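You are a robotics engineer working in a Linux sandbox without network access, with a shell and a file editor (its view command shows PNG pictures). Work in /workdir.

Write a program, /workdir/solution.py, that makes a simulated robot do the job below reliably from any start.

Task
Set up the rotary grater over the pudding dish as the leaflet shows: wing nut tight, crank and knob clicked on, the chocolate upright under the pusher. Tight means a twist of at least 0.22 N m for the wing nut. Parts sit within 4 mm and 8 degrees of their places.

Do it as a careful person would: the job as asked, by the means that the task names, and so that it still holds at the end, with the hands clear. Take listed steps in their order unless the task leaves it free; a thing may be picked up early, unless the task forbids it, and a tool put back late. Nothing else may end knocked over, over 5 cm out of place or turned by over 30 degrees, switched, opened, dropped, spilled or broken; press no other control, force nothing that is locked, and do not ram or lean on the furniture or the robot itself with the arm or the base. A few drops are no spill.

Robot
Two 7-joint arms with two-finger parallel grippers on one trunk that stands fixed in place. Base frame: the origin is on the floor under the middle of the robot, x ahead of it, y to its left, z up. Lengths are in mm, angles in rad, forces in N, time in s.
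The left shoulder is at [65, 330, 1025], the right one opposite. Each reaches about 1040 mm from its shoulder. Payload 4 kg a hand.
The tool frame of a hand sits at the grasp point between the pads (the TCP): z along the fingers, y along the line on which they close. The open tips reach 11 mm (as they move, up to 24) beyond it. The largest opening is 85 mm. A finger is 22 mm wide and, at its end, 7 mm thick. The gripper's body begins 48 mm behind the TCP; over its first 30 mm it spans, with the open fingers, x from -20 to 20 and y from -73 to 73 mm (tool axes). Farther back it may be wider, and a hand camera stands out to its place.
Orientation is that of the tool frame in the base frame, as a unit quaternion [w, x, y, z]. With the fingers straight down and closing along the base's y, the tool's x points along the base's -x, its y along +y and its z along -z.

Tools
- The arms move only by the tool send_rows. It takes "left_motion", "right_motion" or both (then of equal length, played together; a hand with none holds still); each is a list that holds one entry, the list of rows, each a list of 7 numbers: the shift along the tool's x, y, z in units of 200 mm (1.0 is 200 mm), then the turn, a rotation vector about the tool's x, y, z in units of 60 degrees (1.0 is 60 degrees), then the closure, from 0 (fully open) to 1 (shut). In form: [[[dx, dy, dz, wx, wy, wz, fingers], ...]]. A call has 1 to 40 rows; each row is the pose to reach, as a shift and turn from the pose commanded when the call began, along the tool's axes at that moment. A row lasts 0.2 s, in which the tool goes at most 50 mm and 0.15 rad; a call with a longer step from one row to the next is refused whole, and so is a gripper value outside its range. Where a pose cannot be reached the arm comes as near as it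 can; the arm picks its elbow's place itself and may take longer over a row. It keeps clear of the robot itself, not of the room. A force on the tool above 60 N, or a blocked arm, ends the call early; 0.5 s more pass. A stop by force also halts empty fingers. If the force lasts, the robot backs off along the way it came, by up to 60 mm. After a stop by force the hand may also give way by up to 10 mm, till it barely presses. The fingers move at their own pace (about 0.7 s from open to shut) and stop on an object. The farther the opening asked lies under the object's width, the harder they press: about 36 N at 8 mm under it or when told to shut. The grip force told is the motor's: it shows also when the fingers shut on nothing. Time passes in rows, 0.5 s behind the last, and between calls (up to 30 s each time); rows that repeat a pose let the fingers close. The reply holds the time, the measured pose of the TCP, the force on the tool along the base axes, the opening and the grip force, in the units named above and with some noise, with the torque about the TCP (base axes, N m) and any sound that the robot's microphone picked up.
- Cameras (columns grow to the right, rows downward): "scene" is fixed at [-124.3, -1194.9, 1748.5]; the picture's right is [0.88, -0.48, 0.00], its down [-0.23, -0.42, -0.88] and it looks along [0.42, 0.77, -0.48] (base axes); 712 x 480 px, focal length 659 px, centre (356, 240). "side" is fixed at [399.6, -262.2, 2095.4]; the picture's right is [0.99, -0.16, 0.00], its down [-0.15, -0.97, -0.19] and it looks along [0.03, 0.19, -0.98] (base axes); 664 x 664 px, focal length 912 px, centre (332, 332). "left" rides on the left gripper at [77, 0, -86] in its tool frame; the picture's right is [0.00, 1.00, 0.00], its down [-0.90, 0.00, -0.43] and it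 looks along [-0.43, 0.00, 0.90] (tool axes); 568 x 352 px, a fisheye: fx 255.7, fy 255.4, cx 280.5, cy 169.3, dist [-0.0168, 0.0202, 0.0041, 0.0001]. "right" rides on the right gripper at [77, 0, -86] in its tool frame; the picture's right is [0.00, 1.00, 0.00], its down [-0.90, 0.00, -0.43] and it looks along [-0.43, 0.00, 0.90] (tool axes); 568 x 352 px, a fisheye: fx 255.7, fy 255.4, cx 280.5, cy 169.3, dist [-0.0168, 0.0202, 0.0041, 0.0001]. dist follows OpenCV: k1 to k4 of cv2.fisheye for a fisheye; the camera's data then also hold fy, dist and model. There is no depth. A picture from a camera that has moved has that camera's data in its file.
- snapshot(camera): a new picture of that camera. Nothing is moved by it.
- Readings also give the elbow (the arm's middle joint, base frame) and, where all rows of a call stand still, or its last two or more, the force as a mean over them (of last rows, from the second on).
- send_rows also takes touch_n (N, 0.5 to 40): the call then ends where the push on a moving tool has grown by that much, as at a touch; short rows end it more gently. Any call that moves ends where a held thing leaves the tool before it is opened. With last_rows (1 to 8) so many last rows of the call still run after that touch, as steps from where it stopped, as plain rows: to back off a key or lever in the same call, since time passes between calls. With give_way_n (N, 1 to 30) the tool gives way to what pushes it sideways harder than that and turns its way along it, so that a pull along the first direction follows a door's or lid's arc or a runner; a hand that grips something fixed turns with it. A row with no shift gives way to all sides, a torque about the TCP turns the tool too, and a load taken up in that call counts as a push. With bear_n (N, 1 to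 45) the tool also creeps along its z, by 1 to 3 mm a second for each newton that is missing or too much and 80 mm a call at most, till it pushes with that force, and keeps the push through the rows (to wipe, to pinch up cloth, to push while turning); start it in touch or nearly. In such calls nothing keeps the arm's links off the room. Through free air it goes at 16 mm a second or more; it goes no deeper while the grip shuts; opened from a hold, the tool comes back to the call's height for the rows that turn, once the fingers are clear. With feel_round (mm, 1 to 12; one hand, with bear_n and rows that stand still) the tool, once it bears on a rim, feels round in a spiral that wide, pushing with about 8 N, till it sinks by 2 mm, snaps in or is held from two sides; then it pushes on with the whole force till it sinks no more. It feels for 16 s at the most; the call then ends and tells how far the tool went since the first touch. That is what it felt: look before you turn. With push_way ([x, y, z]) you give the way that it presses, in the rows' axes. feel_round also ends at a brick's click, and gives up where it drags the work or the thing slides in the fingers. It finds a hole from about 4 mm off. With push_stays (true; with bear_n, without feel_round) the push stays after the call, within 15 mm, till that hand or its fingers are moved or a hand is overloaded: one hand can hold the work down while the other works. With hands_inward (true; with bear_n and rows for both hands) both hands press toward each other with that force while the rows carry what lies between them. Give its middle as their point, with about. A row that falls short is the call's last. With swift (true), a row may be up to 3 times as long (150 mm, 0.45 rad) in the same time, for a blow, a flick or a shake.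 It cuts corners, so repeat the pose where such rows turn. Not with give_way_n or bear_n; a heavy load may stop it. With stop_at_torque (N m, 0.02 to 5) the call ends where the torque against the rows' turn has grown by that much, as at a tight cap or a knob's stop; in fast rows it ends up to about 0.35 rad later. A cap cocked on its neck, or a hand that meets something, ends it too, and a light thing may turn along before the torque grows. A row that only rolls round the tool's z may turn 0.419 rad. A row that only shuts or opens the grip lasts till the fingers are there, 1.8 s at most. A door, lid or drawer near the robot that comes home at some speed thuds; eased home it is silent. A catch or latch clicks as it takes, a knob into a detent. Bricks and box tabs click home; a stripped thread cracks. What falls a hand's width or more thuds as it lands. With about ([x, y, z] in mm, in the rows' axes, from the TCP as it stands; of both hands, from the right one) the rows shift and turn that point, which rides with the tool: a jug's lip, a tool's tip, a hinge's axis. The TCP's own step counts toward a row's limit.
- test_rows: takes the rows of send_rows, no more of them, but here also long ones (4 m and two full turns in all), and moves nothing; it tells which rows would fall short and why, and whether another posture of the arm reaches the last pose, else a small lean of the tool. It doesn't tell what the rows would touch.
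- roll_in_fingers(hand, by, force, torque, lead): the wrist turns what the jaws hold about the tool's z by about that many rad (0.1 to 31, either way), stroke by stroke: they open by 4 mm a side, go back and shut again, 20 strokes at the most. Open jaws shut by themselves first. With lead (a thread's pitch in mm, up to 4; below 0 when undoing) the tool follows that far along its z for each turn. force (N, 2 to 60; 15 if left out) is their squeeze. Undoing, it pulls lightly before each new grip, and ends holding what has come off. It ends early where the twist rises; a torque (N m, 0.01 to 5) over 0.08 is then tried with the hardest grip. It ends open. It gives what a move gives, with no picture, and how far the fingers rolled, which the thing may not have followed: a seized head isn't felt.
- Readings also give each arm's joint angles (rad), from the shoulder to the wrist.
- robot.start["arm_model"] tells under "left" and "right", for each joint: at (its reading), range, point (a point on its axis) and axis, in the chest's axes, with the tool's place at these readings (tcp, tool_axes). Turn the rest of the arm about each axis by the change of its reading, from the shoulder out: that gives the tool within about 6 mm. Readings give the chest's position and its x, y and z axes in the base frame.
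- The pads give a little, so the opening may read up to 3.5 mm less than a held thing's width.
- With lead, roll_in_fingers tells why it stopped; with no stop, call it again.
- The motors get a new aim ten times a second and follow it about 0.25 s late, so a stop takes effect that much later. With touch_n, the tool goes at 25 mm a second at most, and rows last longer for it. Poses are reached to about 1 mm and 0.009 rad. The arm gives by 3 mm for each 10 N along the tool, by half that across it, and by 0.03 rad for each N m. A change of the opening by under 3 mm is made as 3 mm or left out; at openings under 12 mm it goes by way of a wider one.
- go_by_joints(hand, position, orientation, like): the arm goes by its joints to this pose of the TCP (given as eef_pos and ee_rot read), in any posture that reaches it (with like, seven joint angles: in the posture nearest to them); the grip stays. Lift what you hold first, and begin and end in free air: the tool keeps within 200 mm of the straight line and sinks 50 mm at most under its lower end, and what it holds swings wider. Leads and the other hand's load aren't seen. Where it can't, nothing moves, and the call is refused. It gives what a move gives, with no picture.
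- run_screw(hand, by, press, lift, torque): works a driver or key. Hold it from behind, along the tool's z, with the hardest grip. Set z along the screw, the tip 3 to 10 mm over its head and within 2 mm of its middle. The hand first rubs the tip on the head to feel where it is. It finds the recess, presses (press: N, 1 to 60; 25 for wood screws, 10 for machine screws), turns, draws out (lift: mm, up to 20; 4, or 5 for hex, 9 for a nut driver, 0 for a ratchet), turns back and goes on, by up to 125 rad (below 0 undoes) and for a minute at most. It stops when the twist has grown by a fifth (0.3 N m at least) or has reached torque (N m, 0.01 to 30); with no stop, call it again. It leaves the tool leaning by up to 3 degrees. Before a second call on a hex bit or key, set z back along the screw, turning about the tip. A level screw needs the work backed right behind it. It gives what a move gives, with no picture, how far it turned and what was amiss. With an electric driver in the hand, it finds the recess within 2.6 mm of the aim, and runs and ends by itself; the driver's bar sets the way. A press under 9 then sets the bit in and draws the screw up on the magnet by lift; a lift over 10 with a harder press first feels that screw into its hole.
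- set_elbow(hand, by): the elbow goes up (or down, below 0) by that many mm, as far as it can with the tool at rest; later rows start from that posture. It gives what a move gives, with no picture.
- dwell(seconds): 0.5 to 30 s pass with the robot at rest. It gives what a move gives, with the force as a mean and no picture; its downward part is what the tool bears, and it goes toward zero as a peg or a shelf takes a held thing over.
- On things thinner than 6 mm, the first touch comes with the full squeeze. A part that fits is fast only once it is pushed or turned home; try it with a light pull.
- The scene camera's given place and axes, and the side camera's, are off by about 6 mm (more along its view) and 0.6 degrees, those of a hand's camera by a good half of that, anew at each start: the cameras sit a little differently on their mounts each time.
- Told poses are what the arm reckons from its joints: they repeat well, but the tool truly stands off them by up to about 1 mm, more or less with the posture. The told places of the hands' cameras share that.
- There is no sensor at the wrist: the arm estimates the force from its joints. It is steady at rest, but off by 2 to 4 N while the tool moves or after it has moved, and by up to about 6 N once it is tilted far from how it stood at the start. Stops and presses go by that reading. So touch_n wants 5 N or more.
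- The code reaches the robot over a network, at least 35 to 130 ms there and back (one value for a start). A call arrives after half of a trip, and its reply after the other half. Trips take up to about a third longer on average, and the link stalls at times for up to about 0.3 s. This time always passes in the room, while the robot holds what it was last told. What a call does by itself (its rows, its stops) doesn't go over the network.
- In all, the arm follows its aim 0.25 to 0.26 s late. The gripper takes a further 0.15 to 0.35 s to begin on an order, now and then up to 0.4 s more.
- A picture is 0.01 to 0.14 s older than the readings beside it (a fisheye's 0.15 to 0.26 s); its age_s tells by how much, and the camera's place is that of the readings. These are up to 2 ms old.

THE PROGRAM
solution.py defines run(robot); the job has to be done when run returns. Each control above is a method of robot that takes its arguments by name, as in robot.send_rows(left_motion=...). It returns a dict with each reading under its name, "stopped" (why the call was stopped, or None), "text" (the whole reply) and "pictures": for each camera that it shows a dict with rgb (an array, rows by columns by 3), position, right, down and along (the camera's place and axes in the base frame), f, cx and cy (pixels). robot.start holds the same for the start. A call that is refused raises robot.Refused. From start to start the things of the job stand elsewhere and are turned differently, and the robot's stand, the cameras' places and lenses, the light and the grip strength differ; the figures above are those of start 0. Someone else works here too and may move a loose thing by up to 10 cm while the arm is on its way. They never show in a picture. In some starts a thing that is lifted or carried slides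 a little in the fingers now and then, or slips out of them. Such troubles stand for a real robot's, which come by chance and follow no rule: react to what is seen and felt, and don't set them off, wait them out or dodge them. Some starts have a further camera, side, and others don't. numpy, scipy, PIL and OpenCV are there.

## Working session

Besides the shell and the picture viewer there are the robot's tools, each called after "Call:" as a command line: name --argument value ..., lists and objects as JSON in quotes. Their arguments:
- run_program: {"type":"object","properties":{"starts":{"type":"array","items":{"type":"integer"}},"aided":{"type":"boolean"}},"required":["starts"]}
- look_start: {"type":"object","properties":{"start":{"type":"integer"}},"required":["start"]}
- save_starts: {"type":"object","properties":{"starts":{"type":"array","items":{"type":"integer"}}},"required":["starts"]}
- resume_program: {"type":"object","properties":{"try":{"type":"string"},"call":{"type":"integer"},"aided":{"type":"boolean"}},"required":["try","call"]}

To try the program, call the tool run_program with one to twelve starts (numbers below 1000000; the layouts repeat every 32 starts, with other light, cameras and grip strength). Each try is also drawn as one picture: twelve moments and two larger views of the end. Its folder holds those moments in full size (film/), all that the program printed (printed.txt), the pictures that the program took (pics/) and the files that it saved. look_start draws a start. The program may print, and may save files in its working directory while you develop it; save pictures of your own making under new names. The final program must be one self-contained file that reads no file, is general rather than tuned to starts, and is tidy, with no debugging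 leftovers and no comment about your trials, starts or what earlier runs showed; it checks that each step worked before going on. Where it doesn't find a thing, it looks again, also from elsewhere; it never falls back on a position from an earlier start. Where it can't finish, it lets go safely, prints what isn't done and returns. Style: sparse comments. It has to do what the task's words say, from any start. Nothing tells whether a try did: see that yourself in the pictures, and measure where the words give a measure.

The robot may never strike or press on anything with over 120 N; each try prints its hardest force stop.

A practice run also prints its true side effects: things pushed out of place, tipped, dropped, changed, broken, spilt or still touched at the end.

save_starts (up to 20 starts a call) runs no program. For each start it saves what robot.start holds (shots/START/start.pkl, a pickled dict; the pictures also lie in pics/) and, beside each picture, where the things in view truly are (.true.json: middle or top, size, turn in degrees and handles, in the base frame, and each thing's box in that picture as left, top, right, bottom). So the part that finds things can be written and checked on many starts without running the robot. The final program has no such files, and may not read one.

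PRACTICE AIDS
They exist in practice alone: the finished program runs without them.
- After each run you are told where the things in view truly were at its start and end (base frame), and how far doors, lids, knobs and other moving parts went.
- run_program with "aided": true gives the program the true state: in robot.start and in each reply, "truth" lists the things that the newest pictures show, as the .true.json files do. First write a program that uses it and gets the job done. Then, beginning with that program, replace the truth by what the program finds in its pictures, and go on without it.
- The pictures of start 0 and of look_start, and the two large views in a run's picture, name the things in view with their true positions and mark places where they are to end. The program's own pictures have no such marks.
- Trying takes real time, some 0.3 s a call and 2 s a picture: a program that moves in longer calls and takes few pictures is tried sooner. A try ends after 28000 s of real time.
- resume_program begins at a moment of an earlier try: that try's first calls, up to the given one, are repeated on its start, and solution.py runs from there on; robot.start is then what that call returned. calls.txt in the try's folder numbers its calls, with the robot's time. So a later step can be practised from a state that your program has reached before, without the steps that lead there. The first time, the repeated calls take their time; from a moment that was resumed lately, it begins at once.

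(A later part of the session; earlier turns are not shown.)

```bash
cd /workdir && cat src/m_job.py
```

```text
# ---------------------------------------------------------------- the job

SWING = 58
TIGHT = 0.42


class Wrench:
    """An arm at work on the wing nut; its swing round the stud is in degrees, and falls as the nut goes on."""

    def __init__(self, arm, base, tilt):
        self.arm, self.base, self.tilt, self.stud = arm, base, tilt, base @ STUD
        self.idle, self.narrowest, self.upset = self.twist(), np.inf, False

    @property
    def swing(self):
        return heading((inv(self.base) @ self.arm.T)[:3, 2]) - 90

    @property
    def pried(self):
        """Do the wings force the pads off the hub? That takes over twice the twist that is asked for."""
        return self.narrowest + 1.1 < self.arm.opening < 27

    def twist(self):
        """The torque on the hand about the stud, in N m."""
        lever = (self.arm.T - self.stud)[:3, 3] / 1000
        return (self.arm.moment + np.cross(lever, self.arm.force))[2]

    def at(self, swing):
        return wrench(self.base, swing, self.tilt)

    def swings(self, to, step):
        return np.linspace(self.swing, to, int(abs(to - self.swing) / step) + 2)[1:].tolist()

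    def way(self, to):
        return [self.at(swing) for swing in self.swings(to, 8) + [to] * 2]

    def grip(self, swing):
        self.arm.check(self.arm.follow(self.way(swing)))
        self.arm.open_to(0, self.at(swing))
        self.narrowest, self.upset = self.arm.opening, self.arm.opening < 12

    def drive(self, to, piece):
        """Turn the nut, `piece` degrees at a time, until it resists; true if it ends early."""
        for goal in self.swings(to, piece):
            turns = [turn(EZ, swing - self.swing) for swing in self.swings(goal, 8) + [goal] * 3]
            reply = self.arm.follow([self.stud @ R @ inv(self.stud) @ self.arm.T for R in turns], stop_at_torque=0.9)
            self.narrowest = min(self.narrowest, self.arm.opening)
            self.upset = self.narrowest < 12 or "out of reach" in reply["text"]
            if reply["stopped"] or self.upset or self.pried or self.twist() - self.idle > TIGHT + 0.12:
                return True
        return False

    def lag(self, expected):
        """By how many degrees the gripped wings trail the pads."""
        if self.arm.opening > 31:
            return np.clip(expected + 4, 60, 85)
        return 11 if self.arm.opening < 18 else np.degrees(np.arcsin(self.arm.opening / 34.2)) - 6

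    def release(self):
        """Open the fingers; gives the twist that this lets off, which is free of the reading's own bias."""
        loaded = self.twist()
        self.arm.open_to(46)
        self.idle = self.twist()
        return loaded - self.idle

    def holds_again(self):
        """Take the nut once more and turn it a little farther; true if it resists again."""
        end = max(self.swing - 5, -SWING - 2)
        self.grip(min(end + 10, SWING))
        self.drive(end, 12)
        blocked = self.pried or bool(self.arm.cell.reply["stopped"])
        return (self.release() > TIGHT or blocked) and not self.upset


class Job(Strategy):
    def __init__(self, robot):
        super().__init__(robot)
        self.tight, self.screwed, self.landings, self.unseen = False, 0, 0, set()

    def aim(self, plan, own_turn):
        """Look at the held part and its seat; gives the seat, with the part's own turn in it."""
        arm, name = plan.arm, plan.name
        view = arm.look()
        self.locate_in_hand(view, arm)
        self.locate_assembly(view, plan.goal.pose[:3, 3] + 0.4 * plan.goal.out)
        if name == "knob":
            self.locate_crank(view)
        self.watch(view)
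        seat = seat_of(name, self.at, self.loose) @ own_turn
        if name == "knob":
            seat[:3, :3] = (self.at["housing"] @ SEATS["crank"].pose @ own_turn)[:3, :3]
        far, turned = gap(seat @ inv(arm.held), plan.goal.pose @ inv(plan.held))
        if (far > 8 or turned > 10) and not any(Planner(self, name, self.at).places(arm.held, plan.width, [plan.goal._replace(pose=seat)])):
            raise Trouble(f"the {name} has shifted in the fingers")
        return seat

    def insert(self, arm, seat, aside):
        """Slide the held part along its axis into its seat, or else back out. It is aimed `aside` mm farther from
        the camera, the way in which a picture tells least."""
        name, way, lead, slack = arm.holds, -seat[:3, 2], SEATS[arm.holds].lead, SEATS[arm.holds].slack
        sight = seat[:3, 3] - lead * way - (arm.T @ EYE)[:3, 3]
        T = moved(seat @ inv(arm.held), aside * unit(sight - (sight @ way) * way))

        def short():
            if arm.opening < arm.width - 5:
                raise Trouble(f"the {name} has slipped out of the fingers")
            return (T[:3, 3] - arm.T[:3, 3]) @ way

        arm.go(moved(T, (4 - lead) * way), step=5, rest=2, touch_n=10)
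        arm.move(moved(T, (0 if name == "chocolate" else 4) * way), step=1.5, touch_n=7)
        if short() > slack - 0.5 and name != "knob":
            arm.slide(-2 * way)
            arm.follow([arm.T] * 3, bear_n=8, feel_round=4, push_way=(way @ arm.T[:3, :3]).tolist())
        if short() < slack:
            return True
        arm.go(moved(arm.T, (short() - lead) * way), step=5)
        return False

    def back_drum(self, plan):
        other, found = self.other(plan.arm), self.backing_pose(plan, self.at)
        if found is None:
            raise Trouble("the other hand can't get behind the drum")
        (T, posture), out = found, self.at["drum"][:3, 2]
        other.open_to(36)
        self.travel(other, moved(T, 10 * out + 60 * EZ), posture)
        other.go(moved(T, 10 * out), step=8, touch_n=12)
        other.move(moved(T, -4 * out), step=1, touch_n=5)
        other.slide(0.8 * out)

    def click_on(self, arm, way):
        """Press with both hands toward each other until the part snaps on; if no snap is heard, try it with a pull."""
        name, ways = arm.holds, {arm: way, self.other(arm): -way}
        idle = {hand: hand.force for hand in ways}

        def push(hand):
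            return (idle[hand] - hand.force) @ ways[hand]

        def press(steps):
            self.call("send_rows", **{hand.side + "_motion": hand.rows([moved(hand.T, d * ways[hand])] * 3) for hand, d in steps.items()})

        for force in np.arange(7, 48 if name == "crank" else 32, 4):
            if not self.snapped:
                press({hand: np.clip(0.4 * (force - push(hand)), -2, 4) for hand in ways})
        for _ in range(4):
            if max(map(push, ways)) > 3:
                press({hand: -0.35 * max(push(hand) + 1, 0) for hand in ways})
        if self.snapped:
            return True
        T = arm.T
        arm.move(moved(T, -SEATS[name].lead * way), step=1, touch_n=6)
        if arm.opening < arm.width - 5:
            raise Trouble(f"the {name} has slipped out of the fingers")
        return gap(T, arm.T)[0] < 6

    def seat(self, plan):
        arm, name, other = plan.arm, plan.name, self.other(plan.arm)
        own_turn = inv(seat_of(name, self.at, self.loose)) @ plan.goal.pose
        self.fetch(plan)
        if name in CLICKED:
            self.back_drum(plan)
        for aside in (0, 1.5, -1.5, 0):
            seat, self.snapped = self.aim(plan, own_turn), False
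            done = self.insert(arm, seat, aside) and (name not in CLICKED or self.click_on(arm, -seat[:3, 2]))
            if done:
                break
        if name in CLICKED:
            other.move(moved(other.T, 10 * self.at["drum"][:3, 2]), step=5)
            self.withdraw(other)
        if not done:
            self.set_aside(name)
            raise Trouble(f"the {name} doesn't go in")
        if name == "knob":
            self.at["crank"] = self.at["housing"] @ SEATS["crank"].pose
            plumb = self.at["crank"] @ SEATS["knob"].pose
            arm.slide(plumb[:3, 3] - seat[:3, 3], step=2, touch_n=10)
            seat = plumb
        self.loose.discard(name)
        arm.holds, self.at[name] = None, moved(seat, -27.3 * EZ) if name == "chocolate" else seat
        self.let_go(arm)
        self.confirm(name, [arm.look()])
        if name == "chocolate":
            self.check_landing(arm)

    def check_landing(self, arm):
        """The chocolate falls the last bit and may bounce aside; then it comes out again, after the hopper."""
        arm.open_to(85)
        views = self.look_at(arm, apply(self.at["chocolate"], 30 * EZ), heading(arm.T[:3, 0]), 90, 160)
        if views and self.landings < 3 and abs(self.locate_chocolate(views + [arm.look(), arm.look()])) > 2.8:
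            self.landings += 1
            self.loose |= {"hopper", "chocolate"}

    def sits(self, name, views):
        """Do the pictures show the part in its seat?"""
        T = self.at[name]
        if name == "chocolate":  # in the dark chute it shows no edges
            return right_colour(views, name, T, self.at) and self.sits("hopper", views)
        match = polish(views, name, refit(views, name, T, self.at, SEATED, WIDE[1:]), self.at, SEATED)
        return match.share > 0.4 and apart(name, match.pose, T)[0] < 5

    def confirm(self, name, views):
        """Make sure that the part is in its seat; it counts as loose again if it shows elsewhere."""
        T = self.at[name]
        if self.sits(name, views) or any(self.sits(name, self.look_closely(centre(name, T), *way)) for way in ((0, 80), (60, 50), (-60, 50))):
            return
        self.loose.add(name)
        self.missing.add(name)
        self.find_missing()
        if name not in self.missing:
            raise Trouble(f"the {name} isn't in its place")
        self.loose.discard(name)
        self.put(name, T)
        self.unseen.add(name)

    def nut_postures(self):
        """The arm and lean that turn the wing nut most easily, and the posture to begin in."""
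        base, points, best = self.at["base"], cloud({k: T for k, T in self.at.items() if k not in ("nut", "washer", "base")}), (np.inf,)
        for arm, tilt in product(self.arms, (45, 50, 40)):
            poses = [wrench(base, 0, tilt) @ shift(z=-45)] + [wrench(base, swing, tilt) for swing in (0, 30, SWING, 30, 0, -30, -SWING)]
            space = self.space(arm, points, hand_balls(46), alone=True)
            Q, cost = space.thread([space.postures(T, 14) for T in poses], arm.q)
            free = min(hand_clearance(T, 46, points) for T in poses)
            if free > 3 and Q:
                strokes = [wrench(base, SWING * np.sin(a), tilt) for a in np.arange(0, 11, np.pi / 10)]
                cost += 20 / free + abs(tilt - 45) / 2 + max(60 - space.elbow_room(Q[0], strokes), 0) / 2
                best = min(best, (cost + 12 * self.setbacks["dish", arm], arm, tilt, Q[0]), key=lambda option: option[0])
        if len(best) == 1:
            raise Lost("there is no room to turn the wing nut")
        return best[1:]

    def tighten(self):
        """Turn the wing nut stroke by stroke, taking it now by its hub, now by its wing tips."""
        arm, tilt, posture = self.nut_postures()
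        self.busy = arm
        self.park(self.other(arm))
        arm.open_to(46)
        self.travel(arm, wrench(self.at["base"], 0, tilt) @ shift(z=-45), posture)
        view = arm.look()
        self.locate_assembly(view, self.at["nut"][:3, 3])
        self.locate_wings(view)
        hand, careful = Wrench(arm, self.at["base"], tilt), False
        wings = heading((inv(hand.base) @ self.at["nut"])[:3, 0]) - 90
        arm.go(hand.at(0), step=5, touch_n=12)
        for _ in range(50):
            wings, careful = (wings + SWING - 18) % 180 - SWING + 18, careful or self.screwed > 5.2 * 360
            start = min(wings, SWING)
            if self.space(arm).elbow_room(arm.q, hand.way(start) + [hand.at(s) for s in np.linspace(start, -SWING, 12)]) < 0:
                self.setbacks["dish", arm] += 1
                break
            hand.grip(start)
            if hand.upset:
                hand.release()
                break
            if careful and arm.opening > 25:  # under load the wing tips slide on the pads
                stopped = hand.drive(start - 24, 6.5)
            else:
                stopped = hand.drive(-SWING, 12.5 if careful else 180)
            lag, pried, strain = hand.lag(wings - start), hand.pried, hand.release()
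            self.screwed += max(wings - hand.swing - lag, 0)
            wings = hand.swing + lag
            self.at["nut"] = hand.stud @ shift(z=max(20.6 - self.screwed / 360, 14.5)) @ turn(EZ, wings + 90)
            careful = careful or (stopped or strain > TIGHT) and self.screwed > 4 * 360
            self.tight = careful and not hand.upset and (pried or strain > TIGHT and hand.holds_again())
            if self.tight or hand.upset:
                break
        arm.follow(hand.way(np.clip(hand.swing, -40, 40)))
        arm.go(arm.T @ shift(z=-25), step=8)
        self.withdraw(arm)
        if hand.narrowest < 12 and self.screwed < 180:
            view = arm.look()
            self.locate_assembly(view, self.at["nut"][:3, 3])
            self.confirm("nut", [view])
        if not self.tight:
            raise Trouble("the wing nut isn't tight yet")

    def turn_base(self):
        """Slide the base round by its post until its stud is on the robot's side; first clear the room for that."""
        base, others = self.at["base"], {k: T for k, T in self.at.items() if k != "base"}
        points, offsets = cloud(others), plane(np.arange(-24, 25, 4), np.arange(-24, 25, 4), 0).reshape(-1, 3)
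        spots = base[:3, 3] + offsets
        room = np.minimum(cKDTree(points * (1, 1, 0)).query(spots * (1, 1, 0))[0], room_gap(self.walls, spots))
        best = (np.minimum(room, 118) - 0.15 * np.linalg.norm(offsets, axis=1)).argmax()
        if room[best] < 110:
            name = min(self.loose, key=lambda k: np.linalg.norm((apply(others[k], CLOUD[k]) - spots[best])[:, :2], axis=1).min())
            return self.set_aside(name, disc(spots[best], 120))

        def way(base, by):
            return [pose(spots[best]) @ turn(EZ, a) @ pose(R=base[:3, :3]) for a in np.linspace(0, by, int(abs(by) / 6) + 2)]

        options, short_way = [(np.inf,)], wrap(-90 - heading(base[:3, 0]))
        for arm, S, tilt, by in product(self.arms, spins(4), (0, 20, -20), (short_way, short_way - 360 * np.sign(short_way))):
            grip = POST @ S @ pinch(across(0, 16), tilt, 22, 12)
            poses = [moved(base @ grip, 70 * EZ), base @ grip] + [T @ grip for T in way(base, by)[::-4][::-1]]
            if abs(by) < 200 and min(hand_clearance(T, 40, points) for T in poses) > 8:
                space = self.space(arm, points, hand_balls(40), alone=True)
                Q, cost = space.thread([space.postures(T, 14) for T in poses], arm.q)
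                cost += max(60 - space.elbow_room(Q[0], poses), 0) / 2 if Q else 0
                options.append((cost + abs(tilt) / 5 + 12 * self.setbacks["housing", arm], arm, grip, by, Q))
        if min(option[0] for option in options) == np.inf:
            raise Lost("the base can't be turned")
        _, arm, grip, by, Q = min(options, key=lambda option: option[0])
        self.busy = arm
        self.park(self.other(arm))
        arm.open_to(40)
        self.travel(arm, moved(base @ grip, 70 * EZ), Q[0])
        view = arm.look()
        self.locate_assembly(view, (base @ POST)[:3, 3])
        self.watch(view)
        if self.missing:
            raise Trouble("something has been moved")
        base = self.at["base"]
        arm.go(base @ grip, step=5, touch_n=10)
        self.missing.add("base")
        arm.open_to(0)
        if abs(arm.opening - 22) > 4:
            raise Trouble("the fingers have missed the post")
        arm.go(moved(arm.T, 12 * EZ), step=3, rest=2)
        arm.check(arm.follow([moved(T @ grip, 4 * EZ) for T in way(base, by)[:1] * 3 + way(base, by) + way(base, by)[-1:]]))
        self.put("base", way(base, by)[-1])
        arm.move(moved(arm.T, -12 * EZ), step=3, rest=2)
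        arm.open_to(40)
        arm.go(moved(arm.T, 70 * EZ), step=10)
        self.locate_assembly(arm.look(), (self.at["base"] @ POST)[:3, 3])

    def recover(self):
        """After a mishap: give up what has slipped out, and get the empty hands clear."""
        for arm in self.arms:
            if arm.holds and arm.opening < arm.width - 5:
                self.missing.add(arm.holds)
                arm.holds = None
            if not arm.holds:
                if arm.closure > 0.99:
                    arm.open_to(min(85, arm.opening + PLAY))
                self.withdraw(arm)

    def find_again(self, name):
        """Find the missing things; the part in hand may have fallen right into its seat."""
        if name in self.missing and name in self.at and name not in CLICKED and "base" not in self.missing:
            before, self.at[name] = self.at[name], seat_of(name, self.at, self.loose)
            if apart(name, before, self.at[name])[0] < SEATS[name].lead + 15 and name != "chocolate":
                if self.sits(name, self.look_closely(centre(name, self.at[name]))):
                    self.loose.discard(name)
                    return self.missing.discard(name)
            self.at[name] = before
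        self.find_missing()
        if self.missing:
            raise Lost(f"can't find the {' and the '.join(sorted(self.missing))}")

    def step(self):
        """Do the next thing; false when nothing is left."""
        name = next((name for name in SEATS if name in self.loose), None)
        held = next((arm.holds for arm in self.arms if arm.holds), None)
        if not self.oriented:
            self.get_bearings()
        elif held and (held != name or "base" in self.missing):
            self.set_aside(held)
        elif self.missing and not held:
            self.find_again(name)
        elif name == "housing" and not held and abs(wrap(heading(self.at["base"][:3, 0]) + 90)) > 35:
            self.turn_base()
        elif "chocolate" in self.loose and not held and self.aloft("chocolate"):
            self.loose.add("hopper")
            self.set_aside("hopper" if self.aloft("hopper") else "chocolate")
        elif "nut" not in self.loose and not self.tight:
            self.tighten()
        elif name:
            plan, mounts = self.next_move(name)
            self.seat(plan) if mounts else self.set_down(plan)
        else:
            return self.inspect()
        return True

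    def inspect(self):
        """A last look at the whole; true if something has come loose."""
        views = self.look_closely(centre("hopper", self.at["hopper"]), 0, 65)
        for name in ("dish", "crank", "knob", "hopper", "pusher"):
            self.unseen.discard(name)
            self.confirm(name, views)
        return bool(self.loose)

    def do(self):
        troubles, troubled = Counter(), False
        while True:
            try:
                if troubled:
                    self.recover()
                troubled, self.busy = False, None
                if not self.step():
                    return
            except (Trouble, self.robot.Refused) as trouble:
                print("trying again:", trouble)
                name, troubled = next((name for name in SEATS if name in self.loose), None), True
                troubles[name] += 1
                self.setbacks[name, self.busy] += troubles[name] > 1 or "arm" in str(trouble)
                if troubles[name] > 9:
                    raise Lost("too many things went wrong")

    def finish(self):
        """Put down what is still held, take the hands clear, and tell what isn't done."""
        for arm in self.arms if self.room else ():
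            with suppress(Trouble, self.robot.Refused):
                if arm.holds:
                    self.lower(arm)
                self.recover()
                self.park(arm)
        undone = [f"the {name} isn't mounted" for name in SEATS if name in self.loose]
        undone += [f"the {name} can't be seen in its place" for name in sorted(self.unseen - self.loose)]
        undone += ["the wing nut isn't tight"] * (not self.tight)
        print("not done: " + "; ".join(undone) if undone else "the grater is set up")


def run(robot):
    job = Job(robot)
    try:
        job.do()
    except Lost as reason:
        print("giving up:", reason)
    finally:
        job.finish()
```

```bash
cd /workdir && cat v/tt.sh; v/tt.sh 38 47 1950 80 | cut -c1-220 | head -90
```

```text
#!/bin/bash
# tt.sh RUN START MINSCREWED N
f=/workdir/runs/$(printf %03d $1)_start$2/trace.txt
grep -E " sw |strain" $f | awk -v m=${3:-1700} '{for(i=1;i<=NF;i++) if($i=="sw" && $(i+2)>=m) on=1} on' | head -${4:-80} | sed -E 's/^\[([0-9]+) [0-9]+s\] +/\1 /; s/\. send . \[[^]]*\] //; s/ +/ /g; s/\[ /[/g; s/\{.stop_at_torque.: 0.9\}/D/; s/; the commanded pose.*//; s/\(right hand\)|\(left hand\)//; s/stopped in row/STOP/; s/nut \[\(([-0-9.]+), [0-9.]+\)\]/n\1/' | cut -c1-130
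215 F [0.3 -0.8 3. ] Mz 0.22 sw 58 2057 n-36.0 op 45.9 
216 F [-1.5 -1. 4.1] Mz 0.26 sw 59 2057 n-36.0 op 34.0 
217 F [-1.2 -1.4 5.6] Mz 0.18 sw 52 2057 n-43.0 op 34.0 D 
218 F [-0.3 -1.2 2.3] Mz 0.12 sw 46 2057 n-49.0 op 34.0 D 
219 F [0.6 0.3 2.3] Mz 0.07 sw 40 2057 n-55.0 op 34.0 D 
220 F [-0.5 -3. 4.2] Mz 0.11 sw 34 2057 n-61.0 op 34.0 D 
221 F [1.1 -1. 1.9] Mz 0.15 sw 34 2057 n-61.0 op 45.5 
221 strain -0.03 idle 0.17
222 F [-0.4 -3.2 2.5] Mz 0.14 sw 58 2077 n-61.0 op 45.5 
223 F [-1.6 -0.4 4.5] Mz 0.23 sw 58 2077 n-100.0 op 14.9 
224 F [-0.9 -1.1 3.4] Mz 0.31 sw 47 2077 n-112.0 op 14.9 D 
225 F [-2.1 -1.2 2.2] Mz 0.21 sw 35 2077 n-123.0 op 14.9 D 
226 F [0.3 -2.6 3.9] Mz 0.34 sw 23 2077 n-135.0 op 14.9 D 
227 F [-0.4 -4.3 2.8] Mz 0.22 sw 12 2077 n-147.0 op 14.9 D 
228 F [0.2 -3.8 -0.2] Mz 0.2 sw 0 2077 n-158.0 op 14.9 D 
229 F [-1. -2.7 1.8] Mz 0.16 sw -11 2077 n-169.0 op 14.9 D 
230 F [2.4 -4.9 1.9] Mz 0.31 sw -23 2077 n-180.0 op 15.2 D 
231 F [1. -6.8 1.8] Mz 0.46 sw -35 2077 n169.0 op 15.5 D 
232 F [1.9 -5.2 3.3] Mz 0.44 sw -46 2077 n158.0 op 15.5 D 
233 F [0.1 -5.4 2.4] Mz 0.48 sw -58 2077 n147.0 op 15.8 D 
234 F [0.2 -0.4 2. ] Mz -0.16 sw -58 2077 n146.0 op 46.5 
234 strain 0.68 idle -0.16
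235 F [-0.5 -1.2 1.5] Mz 0.11 sw -51 2237 n146.0 op 46.5 
236 F [-4.3 -2. 0.8] Mz 0.02 sw -50 2237 n146.0 op 15.2 
237 F [-2.9 -3. 2.3] Mz 0.44 sw -59 2237 n145.0 op 15.8 D 
238 F [-0.1 -1.1 -0.6] Mz 0.06 sw -59 2237 n145.0 op 46.5 
238 strain 0.42 idle 0.07
239 F [0.6 -2.5 2.1] Mz -0.01 sw 57 2237 n145.0 op 46.5 
240 F [-1.9 -2.2 4.3] Mz 0.34 sw 58 2237 n145.0 op 34.0 
241 F [-2.1 0.2 1.8] Mz 0.27 sw 52 2237 n145.0 op 34.0 D 
242 F [-1.8 1. 2.1] Mz 0.08 sw 46 2237 n145.0 op 33.7 D 
243 F [-2.5 2.1 3.6] Mz -0.02 sw 40 2237 n145.0 op 34.0 D 
244 F [0.1 3.1 2.1] Mz 0.22 sw 34 2237 n145.0 op 33.3 D 
245 F [0.2 -2.3 2.9] Mz 0.14 sw 34 2237 n145.0 op 45.5 
245 strain 0.03 idle 0.16
246 F [0.4 -1.2 2.3] Mz 0.17 sw 58 2257 n145.0 op 45.5 
247 F [0.6 0.1 1.6] Mz 0.16 sw 58 2257 n145.0 op 34.0 
248 F [-3. 1.9 3.1] Mz 0.28 sw 53 2257 n145.0 op 34.0 D 
249 F [0.4 0.8 1.9] Mz 0.31 sw 46 2257 n145.0 op 34.0 D 
250 F [-0.5 2.9 2.9] Mz 0.47 sw 40 2257 n145.0 op 34.0 D 
251 F [1.4 5.9 3.1] Mz 0.17 sw 34 2257 n145.0 op 33.3 D 
252 F [0.8 -1. 4.7] Mz 0.14 sw 33 2257 n145.0 op 46.5 
252 strain -0.02 idle 0.15
253 F [1.2 -3.6 2. ] Mz 0.27 sw 58 2277 n145.0 op 46.9 
254 F [-3.2 -0.6 5.1] Mz 0.3 sw 59 2277 n145.0 op 34.0 
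255 F [-3.3 -0.3 2.3] Mz 0.21 sw 53 2277 n145.0 op 34.0 D 
256 F [0.9 1.9 2.6] Mz 0.55 sw 45 2277 n145.0 op 34.0 D 
257 F [-3. 0.1 2.1] Mz 0.32 sw 40 2277 n145.0 op 34.0 D 
258 F [-0.6 2.6 0.9] Mz 0.01 sw 34 2277 n145.0 op 33.3 D 
259 F [1. -0.7 0.8] Mz 0.02 sw 34 2277 n145.0 op 45.5 
259 strain -0.04 idle 0.03
260 F [-0.1 -0.3 2.5] Mz 0.04 sw 58 2277 n145.0 op 45.5 
261 F [-3.4 0.2 2.8] Mz 0.0 sw 59 2277 n145.0 op 34.0 
262 F [-3. 0.5 2.2] Mz 0.25 sw 52 2277 n145.0 op 34.0 D 
263 F [-0.6 3. 2.1] Mz 0.2 sw 46 2277 n145.0 op 33.7 D 
264 F [-0.9 2.3 0.9] Mz 0.39 sw 40 2277 n145.0 op 34.0 D 
265 F [2. 2.2 3.1] Mz 0.25 sw 34 2277 n145.0 op 33.3 D 
266 F [1.3 -2.6 3.1] Mz 0.3 sw 33 2277 n145.0 op 45.5 
266 strain -0.09 idle 0.33
267 F [-0.2 -3.5 0.3] Mz 0.15 sw 58 2277 n145.0 op 45.5 
268 F [-2. -2.1 4.6] Mz 0.14 sw 59 2277 n145.0 op 34.0 
269 F [-0.2 0.5 2.9] Mz 0.28 sw 53 2277 n145.0 op 34.0 D 
270 F [-1.6 1.6 3. ] Mz 0.46 sw 46 2277 n145.0 op 33.7 D 
271 F [-0.1 2.9 2.5] Mz 0.3 sw 41 2277 n145.0 op 34.0 D 
272 F [0.9 4.1 2.9] Mz 0.16 sw 34 2277 n145.0 op 33.3 D 
273 F [-0.4 -1.8 2.8] Mz 0.17 sw 34 2277 n145.0 op 45.5 
273 strain -0.06 idle 0.18
274 F [0.3 -3.2 2. ] Mz 0.23 sw 58 2277 n145.0 op 45.5 
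275 F [-2.3 -0.4 2.3] Mz 0.07 sw 59 2277 n145.0 op 34.0 
276 F [-1.7 -0.7 2.9] Mz 0.51 sw 53 2277 n145.0 op 34.0 D 
277 F [-2.7 -0.5 1.6] Mz 0.5 sw 46 2277 n145.0 op 34.0 D 
278 F [-0.9 2.6 2.3] Mz 0.19 sw 40 2277 n145.0 op 34.0 D 
279 F [0.4 2.5 2.7] Mz 0.5 sw 34 2277 n145.0 op 33.3 D 
280 F [0.7 -3.7 3.2] Mz 0.43 sw 34 2277 n145.0 op 45.5 
280 strain 0.01 idle 0.47
281 F [1.7 -3.1 4.8] Mz 0.27 sw 58 2277 n145.0 op 45.5 
282 F [-4.7 -1.9 7.4] Mz 0.16 sw 58 2277 n145.0 op 34.0 
283 F [-3.6 -1.6 4.7] Mz 0.48 sw 53 2277 n145.0 op 34.0 D 
284 F [-1.8 2.3 2.8] Mz 0.24 sw 46 2277 n145.0 op 34.0 D 
285 F [-2.1 3.7 2.8] Mz 0.22 sw 40 2277 n145.0 op 33.7 D 
```

```bash
cd /workdir && cat src/a_geom.py src/b_view.py src/c_parts.py
```

```text
from collections import Counter, defaultdict, namedtuple
from contextlib import suppress
from functools import cache, cached_property
from itertools import islice, product

import numpy as np
import cv2
from scipy import ndimage
from scipy.spatial import ConvexHull, cKDTree
from scipy.spatial.distance import cdist
from scipy.spatial.transform import Rotation

EX, EY, EZ = np.eye(3)


# ---------------------------------------------------------------- poses

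def vec(*v):
    return np.array(v, float)


def unit(v):
    return v / (np.linalg.norm(v, axis=-1, keepdims=True) + 1e-12)


def rot(v):
    return cv2.Rodrigues(np.asarray(v, float))[0]


def rotvec(R):
    return Rotation.from_matrix(R[:3, :3]).as_rotvec()


def pose(p=(0, 0, 0), R=None):
    T = np.eye(4)
    T[:3, 3] = p
    if R is not None:
        T[:3, :3] = R
    return T


def shift(x=0, y=0, z=0):
    return pose((x, y, z))


def turn(axis, degrees):
    return pose(R=rot(axis * np.radians(degrees)))


def inv(T):
    return pose(-T[:3, :3].T @ T[:3, 3], T[:3, :3].T)


def apply(T, P):
    return np.asarray(P, float) @ T[:3, :3].T + T[:3, 3]


def moved(T, d):
    return pose(T[:3, 3] + d, T[:3, :3])


def heading(v):
    return np.degrees(np.arctan2(v[1], v[0]))


def angle(a, b):
    return np.degrees(np.arccos(np.clip(unit(a) @ unit(b), -1, 1)))


def wrap(degrees, period=360):
    return (degrees + period / 2) % period - period / 2


def gap(A, B):
    """Distance (mm) and turn (degrees) between two poses."""
    return np.linalg.norm(A[:3, 3] - B[:3, 3]), np.degrees(np.linalg.norm(rotvec(inv(A) @ B)))


# ---------------------------------------------------------------- meshes

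class Mesh:
    """Triangles, and the edges that a picture may show, each with the normals of its two faces."""

    def __init__(self, tris, edges, normals):
        self.tris, self.edges, self.normals = tris, edges, normals

    def __add__(self, other):
        return Mesh(*(np.concatenate([getattr(self, k), getattr(other, k)]) for k in ("tris", "edges", "normals")))

    def at(self, T):
        return Mesh(apply(T, self.tris), apply(T, self.edges), self.normals @ T[:3, :3].T)


def circle(r, n=24):
    a = np.arange(n) * 2 * np.pi / n
    return r * np.c_[np.cos(a), np.sin(a)]


def rect(w, d, r=0):
    corners = np.array([[1, 1], [-1, 1], [-1, -1], [1, -1]]) * vec(w / 2 - r, d / 2 - r)
    if not r:
        return corners
    arcs = circle(r, 20)
    return np.array([c + arcs[(5 * i + k) % 20] for i, c in enumerate(corners) for k in range(6)])


def loft(*levels):
    """Solid through (outline, z) levels that run up its outside and down its inside."""
    rings = [np.c_[o, np.full(len(o), z)] for o, z in levels]
    V = np.array([0 * rings[0] + rings[0].mean(0), *rings, 0 * rings[-1] + rings[-1].mean(0)])
    a, b = V[:-1], V[1:]
    a2, b2 = np.roll(a, -1, 1), np.roll(b, -1, 1)
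    N = unit(np.cross(b2 - a, b - a2))
    tris = np.concatenate([np.stack([a, a2, b2], 2)[1:].reshape(-1, 3, 3),
                           np.stack([a, b2, b], 2)[:-1].reshape(-1, 3, 3)])
    edges = np.concatenate([np.stack([b[:-1], b2[:-1]], 2), np.stack([a, b], 2)[1:-1]]).reshape(-1, 2, 3)
    normals = np.concatenate([np.stack([N[:-1], N[1:]], 2), np.stack([np.roll(N, 1, 1), N], 2)[1:-1]]).reshape(-1, 2, 3)
    real = (normals[:, 0] * normals[:, 1]).sum(1) < 0.9999
    return Mesh(tris, edges[real], normals[real])


def lathe(*profile, n=24):
    return loft(*((circle(r, n), z) for r, z in profile))


def box(w, d, z0, z1, r=0):
    return loft((rect(w, d, r), z0), (rect(w, d, r), z1))


def rim(r, z, n=24):
    """The edge of a hole in a face that looks along z."""
    P = np.c_[circle(r, n), np.full(n, z)]
    Q = np.roll(P, -1, 0)
    inward = -unit((P + Q) * vec(1, 1, 0))
    return Mesh(np.zeros((0, 3, 3)), np.stack([P, Q], 1), np.stack([0 * P + EZ, 0.5 * inward + 0.87 * EZ * 0.9], 1))


def hidden(P, tris, eye, slack=0.7):
    """Which points lie behind the triangles, seen from the eye."""
    t = tris - eye
    n = np.cross(t[:, 1] - t[:, 0], t[:, 2] - t[:, 0])
    h = (n * t[:, 0]).sum(1)
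    t, n, h = t[h < -1e-6], n[h < -1e-6], h[h < -1e-6]
    D = (P - eye).astype(np.float32)
    far = np.linalg.norm(D, axis=1, keepdims=True)
    D = D / far
    inside = np.ones((len(P), len(t)), bool)
    for k in range(3):
        inside &= D @ unit(np.cross(t[:, k], t[:, (k + 1) % 3])).T.astype(np.float32) < 0
    return (inside & ((D * (far - slack)) @ n.T.astype(np.float32) < h)).any(1)


# ---------------------------------------------------------------- pictures

class View:
    """A picture with its camera; `mount` corrects the told camera pose, `screen` is the hand before it."""

    def __init__(self, pic, mount=None, screen=None):
        self.pic, self.screen = pic, screen
        R = np.c_[pic["right"], pic["down"], pic["along"]]
        self.told = pose(pic["position"], Rotation.from_matrix(R).as_matrix())
        self.mount = np.eye(4) if mount is None else mount
        self.rgb = pic["rgb"].astype(np.float32)
        r, g, b = self.rgb.transpose(2, 0, 1)
        light = cv2.GaussianBlur((r + g + b) / 3, (0, 0), 0.6)
        tint = [cv2.GaussianBlur(c, (0, 0), 0.8) for c in (1.2 * (r - g), 2.0 * (g - b))]
        self.channels = np.dstack([light, *tint]) * (100 / np.percentile(light[light > 8], 75))

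    @property
    def T(self):
        return self.told @ self.mount

    def pixels(self, C):
        """Picture coordinates of points in the camera's frame."""
        p = self.pic
        x, y, z = np.moveaxis(C, -1, 0)
        if p.get("model") == "fisheye":
            r = np.hypot(x, y) + 1e-9
            t = np.arctan2(r, z)
            k, t2 = p["dist"], t * t
            scale = t * (1 + t2 * (k[0] + t2 * (k[1] + t2 * (k[2] + t2 * k[3])))) / r
        else:
            scale = 1 / np.maximum(z, 1e-3)
        return np.stack([p["cx"] + p["f"] * x * scale, p["cy"] + p.get("fy", p["f"]) * y * scale], -1)

    def project(self, P):
        return self.pixels(apply(inv(self.T), P))

    def shows(self, uv, margin=4):
        h, w = self.rgb.shape[:2]
        u, v = uv[..., 0], uv[..., 1]
        ok = (u > margin) & (u < w - 1 - margin) & (v > margin) & (v < h - 1 - margin)
        if self.pic.get("model") == "fisheye":
            ok &= np.hypot(u - self.pic["cx"], v - self.pic["cy"]) < 0.47 * w - margin
        return ok

    @cached_property
    def behind_hand(self):
        mask = np.zeros(self.rgb.shape[:2], np.uint8)
        for corners in self.project(self.screen):
            cv2.fillConvexPoly(mask, corners.round().astype(np.int32), 1)
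        return cv2.dilate(mask, np.ones((9, 9), np.uint8))

    def blind(self, points):
        """The pixels that show the hand, or the things that these points cover."""
        mask, uv = np.zeros_like(self.behind_hand), self.project(points)
        u, v = uv[self.shows(uv, 0)].round().astype(int).T
        mask[v, u] = 1
        return self.behind_hand | cv2.erode(cv2.dilate(mask, np.ones((13, 13), np.uint8)), np.ones((9, 9), np.uint8))

    def sees(self, uv, blind=None):
        """Which places of the picture show what lies beyond the hand."""
        return self.shows(uv) & (self.sample(self.behind_hand if blind is None else blind, uv) == 0)

    def sample(self, image, uv):
        uv = uv.astype(np.float32)
        return cv2.remap(image, uv[..., 0], uv[..., 1], cv2.INTER_LINEAR, borderMode=cv2.BORDER_REPLICATE)

    def edge_points(self, mesh, T, screens=(), step=2.5):
        """Visible edge points of the mesh at T: edge index, place along it, picture normal, is it an outline."""
        M = inv(self.T) @ T
        eye = inv(M)[:3, 3]
        sight = unit(eye - mesh.edges.mean(1))
        facing = (mesh.normals * sight[:, None]).sum(2)
        outline = (facing[:, 0] > 0) != (facing[:, 1] > 0)
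        crease = (facing.min(1) > 0) & ((mesh.normals[:, 0] * mesh.normals[:, 1]).sum(1) < 0.8)
        idx = np.flatnonzero(outline | crease)
        ends = self.pixels(apply(M, mesh.edges[idx]))
        total = np.r_[0, np.cumsum(np.minimum(np.linalg.norm(ends[:, 1] - ends[:, 0], axis=1), 600))]
        at = np.arange(step / 2, total[-1], step)
        k = np.searchsorted(total, at) - 1
        idx, s = idx[k], ((at - total[k]) / np.diff(total)[k])[:, None]
        a, b = mesh.edges[idx, 0], mesh.edges[idx, 1]
        P = a + s * (b - a)
        uv = self.pixels(apply(M, P))
        way = unit(self.pixels(apply(M, P + 0.2 * unit(b - a))) - uv)
        normal = np.c_[way[:, 1], -way[:, 0]]
        out = unit(mesh.normals[idx].sum(1))
        normal *= np.sign(((self.pixels(apply(M, P + 0.2 * out)) - uv) * normal).sum(1) + 1e-12)[:, None]
        keep = self.shows(uv)
        if keep.any():
            keep &= ~hidden(P + 0.15 * out, mesh.tris, eye)
        for tris in screens:
            if keep.any():
                keep &= ~hidden(apply(T, P), tris, self.T[:3, 3])
        return idx[keep], s[keep], normal[keep], outline[idx[keep]]

    def find_edges(self, uv, normal, reach, span):
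        """Offset along each normal of the likeliest edge, looking `span` pixels to both sides, and its strength."""
        steps = np.arange(-reach - 1, reach + 1.01, 0.5)
        line = uv[:, None] + steps[None, :, None] * normal[:, None]
        side = (np.c_[-normal[:, 1], normal[:, 0]] * span[:, None])[:, None]
        profile = sum(self.sample(self.channels, line + k * side) for k in np.linspace(-1, 1, 5)) / 5
        slope = np.linalg.norm(profile[:, 2:] - profile[:, :-2], axis=2)
        mid = slope[:, 1:-1]
        peak = (mid >= slope[:, :-2]) & (mid >= slope[:, 2:])
        best = (peak * mid / (mid + 8) * np.exp(-0.5 * (steps[2:-2] / (0.7 * reach)) ** 2)).argmax(1)
        i = np.arange(len(uv))
        a, b, c = slope[i, best], slope[i, best + 1], slope[i, best + 2]
        fine = np.clip(0.5 * (a - c) / np.minimum(a - 2 * b + c, -1e-6), -0.5, 0.5)
        return steps[2:-2][best] + 0.5 * fine, b * peak[i, best]


# ---------------------------------------------------------------- the parts (mm; each goes into its place along its -z)

COUNTER = 900
PLATE = 18
PIN = 52.2
POST, STUD, RECESS = shift(29.7, 16, PLATE), shift(29.7, -42.2, PLATE), shift(-37.2, 15.3, PLATE)
AXLE = shift(z=89.5) @ turn(EY, 90)
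DOWN = turn(EY, 180)


def base_fittings():
    stud = lathe((2.9, -1), (2.9, 22.6), (2, 24.6), n=12)
    return box(22, 22, -1, 35).at(POST) + stud.at(STUD) + rim(24.8, 0, 32).at(RECESS)


def housing_mesh():
    barrel = lathe((25.4, 27), (25.4, -28.1), (28.2, -28.1), (28.2, 33.1), (6.1, 33.1), (6.1, 27), n=32).at(AXLE)
    outer, inner = rect(40.4, 35.2), rect(33.7, 29)
    neck = loft((outer, 108), (outer, 129.7), (inner, 129.7), (inner, 113))
    tab = box(27.3, 60.3, 0, 6.5).at(shift(y=-41.8)) + rim(3.7, 6.5, 12).at(shift(y=-58.2))
    return box(32.4, 32.2, 0, 63.5) + barrel + neck + tab


def nut_mesh():
    outline = np.array([[7.4, 4], [15, 6], [17, 8], [17, 16.7], [15, 18.7], [11, 18.7], [9, 16.7], [7.4, 11.3]])
    wing = loft((outline, -1.7), (outline, 1.7)).at(turn(EX, 90))
    return lathe((3.1, 0), (8, 0), (8, 11.3), (3.1, 11.3), (3.1, 0), n=16) + wing + wing.at(turn(EZ, 180))


def crank_mesh():
    hub = lathe((12.4, 0), (12.4, 17.3), (11, 19.8))
    return hub + box(60, 15.7, 0, 6.9, 6).at(shift(30)) + lathe((4, 6), (4, 30), n=12).at(shift(PIN))


def hopper_mesh():
    outer, skirt, inner = rect(47.1, 42.1), rect(42.8, 37.8), rect(33.7, 28.5)
    return loft((inner, 10), (skirt, 10), (skirt, 0), (outer, 0), (outer, 40.3), (inner, 40.3), (inner, 10))


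MESH = {
    "base": box(180, 124, 1.8, PLATE, 14) + base_fittings(),
    "housing": housing_mesh(),
    "washer": lathe((3.45, 0), (10.8, 0), (10.8, 7.8), (3.45, 7.8), (3.45, 0)),
    "nut": nut_mesh(),
    "dish": lathe((23.2, 0), (24.3, 9.9), (28.55, 21.7), (28.65, 36.6), (26.7, 36.6), (26.7, 30.4), n=32),
    "drum": lathe((4.55, 0), (4.55, 22.8), (20, 22.8), (22.7, 25.6), (22.7, 78.3), (26.2, 78.3), (26.2, 96), (18.7, 96), (18.7, 50), n=32),
    "rest": box(48, 48, 0, 13),
    "crank": crank_mesh(),
    "knob": lathe((4.6, 12), (4.6, 0), (10.5, 0), (10.5, 22.5), (12.25, 29.4), (10.75, 34.7)),
    "hopper": hopper_mesh(),
    "chocolate": box(22.4, 22.4, 0, 30),
    "pusher": box(31.1, 26.2, 0, 36) + lathe((7, 35), (7, 42.6), (12.6, 42.6), (12.7, 53), (9.2, 56)),
}


def surface_points(mesh, spacing=4):
    points = []
    for a, b, c in mesh.tris:
        n = int(max(np.linalg.norm(b - a), np.linalg.norm(c - a)) / spacing * 1.5) + 1
        i, j = np.triu_indices(n + 1)
        points.append(a + np.outer(i, b - a) / n + np.outer(n - j, c - a) / n)
    points = np.concatenate(points)
    return points[np.unique(np.round(points / spacing), axis=0, return_index=True)[1]]


CLOUD = {name: surface_points(mesh) for name, mesh in MESH.items()}
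CENTRE = {name: P.mean(0) * ((1, 1, 1) if name in ("housing", "crank") else EZ) for name, P in CLOUD.items()}
CENTRE["washer"], CENTRE["chocolate"] = 3.9 * EZ, 15 * EZ
RADIUS = {name: np.linalg.norm(P - CENTRE[name], axis=1).max() for name, P in CLOUD.items()}


def spins(n):
    return [turn(EZ, 360 * k / n) for k in range(n)]


SPINS = {name: spins(n) for name, n in dict(housing=1, washer=24, nut=2, dish=24, drum=24, crank=1, knob=24,
                                            hopper=2, chocolate=4, pusher=2).items()}
ALIKE = SPINS | {name: SPINS[name] + [T @ shift(z=height) @ DOWN for T in SPINS[name]]
                 for name, height in (("washer", 7.8), ("chocolate", 30))}


@cache
def rests(name):
    """The poses in which a part can lie on a flat top, with its centre above the origin; the usual one first."""
    faces = ConvexHull(MESH[name].tris.reshape(-1, 3)).equations
    heights = -(faces[:, :3] @ CENTRE[name] + faces[:, 3])
    feet = CENTRE[name] + heights[:, None] * faces[:, :3]
    stable = (feet @ faces[:, :3].T + faces[:, 3]).max(1) < 0.1
    found = [(EX, 29)] if name == "drum" else [(-EZ, CENTRE[name][2])]
    for down, height in zip(faces[stable, :3], heights[stable]) if name in ALIKE else ():
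        if all(angle(down, S[:3, :3] @ d) > 14 or abs(height - h) > 2.5 for d, h in found for S in ALIKE[name]):
            found.append((down, height))
    return [shift(z=h) @ pose(R=Rotation.align_vectors([-EZ], [d])[0].as_matrix()) @ pose(-CENTRE[name]) for d, h in found]


def cloud(at):
    return np.concatenate([np.zeros((1, 3))] + [apply(T, CLOUD[name]) for name, T in at.items()])


def scene(at):
    meshes = [MESH[name].at(T) for name, T in at.items()]
    return sum(meshes[1:], meshes[0])


# ---------------------------------------------------------------- the hand (tool frame)

EYE = shift(76.7, 0, -86) @ turn(EY, -25.5) @ turn(EZ, 90)


def tip_reach(opening):
    return 11 + 0.945 * (np.sqrt(57.1 ** 2 - (opening / 2 - 4.9) ** 2) - 43)


@cache
def hand_boxes(opening):
    """(low corner, high corner) of the boxes that enclose the hand, the fingers first."""
    tip, y = tip_reach(opening), opening / 2
    knuckle, knee = 62 + 0.15 * opening, 62 + 0.3 * opening
    side = [((-11, y, tip - 38), (11, y + 7.5, tip)),
            ((-16, y, tip - 52), (16, y + 31, tip - 38)),
            ((-20, y / 2, -50), (20, (y + 31 + knuckle) / 2, tip - 52)),
            ((-20, 0, -knee - 8), (20, knuckle, -50))]
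    mirrored = [((a[0], -b[1], a[2]), (b[0], -a[1], b[2])) for a, b in side]
    body = [((-20, -40, -100), (20, 40, -48)), ((-39, -25, -310), (39, 25, -100)), ((-25, -39, -310), (25, 39, -100)),
            ((-56, -17, -123), (-30, 17, -81)), ((60, -17, -118), (101, 17, -79)), ((38, -46, -163), (83, 46, -139))]
    return np.array([b for pair in zip(side, mirrored) for b in pair] + body, float)


def hand_screen(opening):
    """Triangles of what the hand hides from its own camera."""
    boxes = hand_boxes(opening)[:9] + np.array([[-1.2], [1.2]])
    return np.concatenate([box(*(b - a)[:2], a[2], b[2]).at(shift(*(a + b)[:2] / 2)).tris for a, b in boxes])


def finger_mesh():
    """The edges of the fully open fingers that the hand's camera shows best."""
    a, b, c, d = vec(11, 49.04, 7.06), vec(11, 44.16, 6.5), vec(11, 41.11, 6.88), vec(-11, 42.82, 10.46)
    e, f, g = vec(-11, 42.75, -29), vec(11, 44.11, -27.09), vec(11, 49.77, -27.17)
    spans = [(a, c, 0.12, 0.88)] * 4 + [(c, d, 0.12, 0.85), (f, g, 0.1, 0.9)] * 2 + [(d, e, 0.1, 0.6), (b, f, 0.05, 0.9), (a, g, 0.03, 0.25)]
    edges = np.array([[p + s0 * (q - p), p + s1 * (q - p)] for p, q, s0, s1 in spans])
    edges = np.r_[edges, edges * vec(1, -1, 1)]
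    return Mesh(np.zeros((0, 3, 3)), edges, np.tile([EX, -EX], (len(edges), 1, 1)))


def hand_clearance(T, opening, points):
    """Distance of the nearest point from the hand at T; the fingers may come 3 mm nearer than the rest."""
    P = apply(inv(T), points)
    P = P[(np.abs(P[:, 0] - 22) < 95) & (np.abs(P[:, 1]) < 100) & (P[:, 2] < 40)].astype(np.float32)
    if not len(P):
        return 15
    boxes = hand_boxes(opening).astype(np.float32)
    out = np.maximum(boxes[:, :1] - P, P - boxes[:, 1:])
    free = np.sqrt((np.maximum(out, 0) ** 2).sum(2).min(1))
    return min(15, np.where(free > 0, free + 3 * (np.arange(len(free)) < 2), -5).min())


@cache
def hand_corners(opening):
    boxes = hand_boxes(opening)
    return np.stack([boxes[:, k, range(3)] for k in np.ndindex(2, 2, 2)], 1)
```

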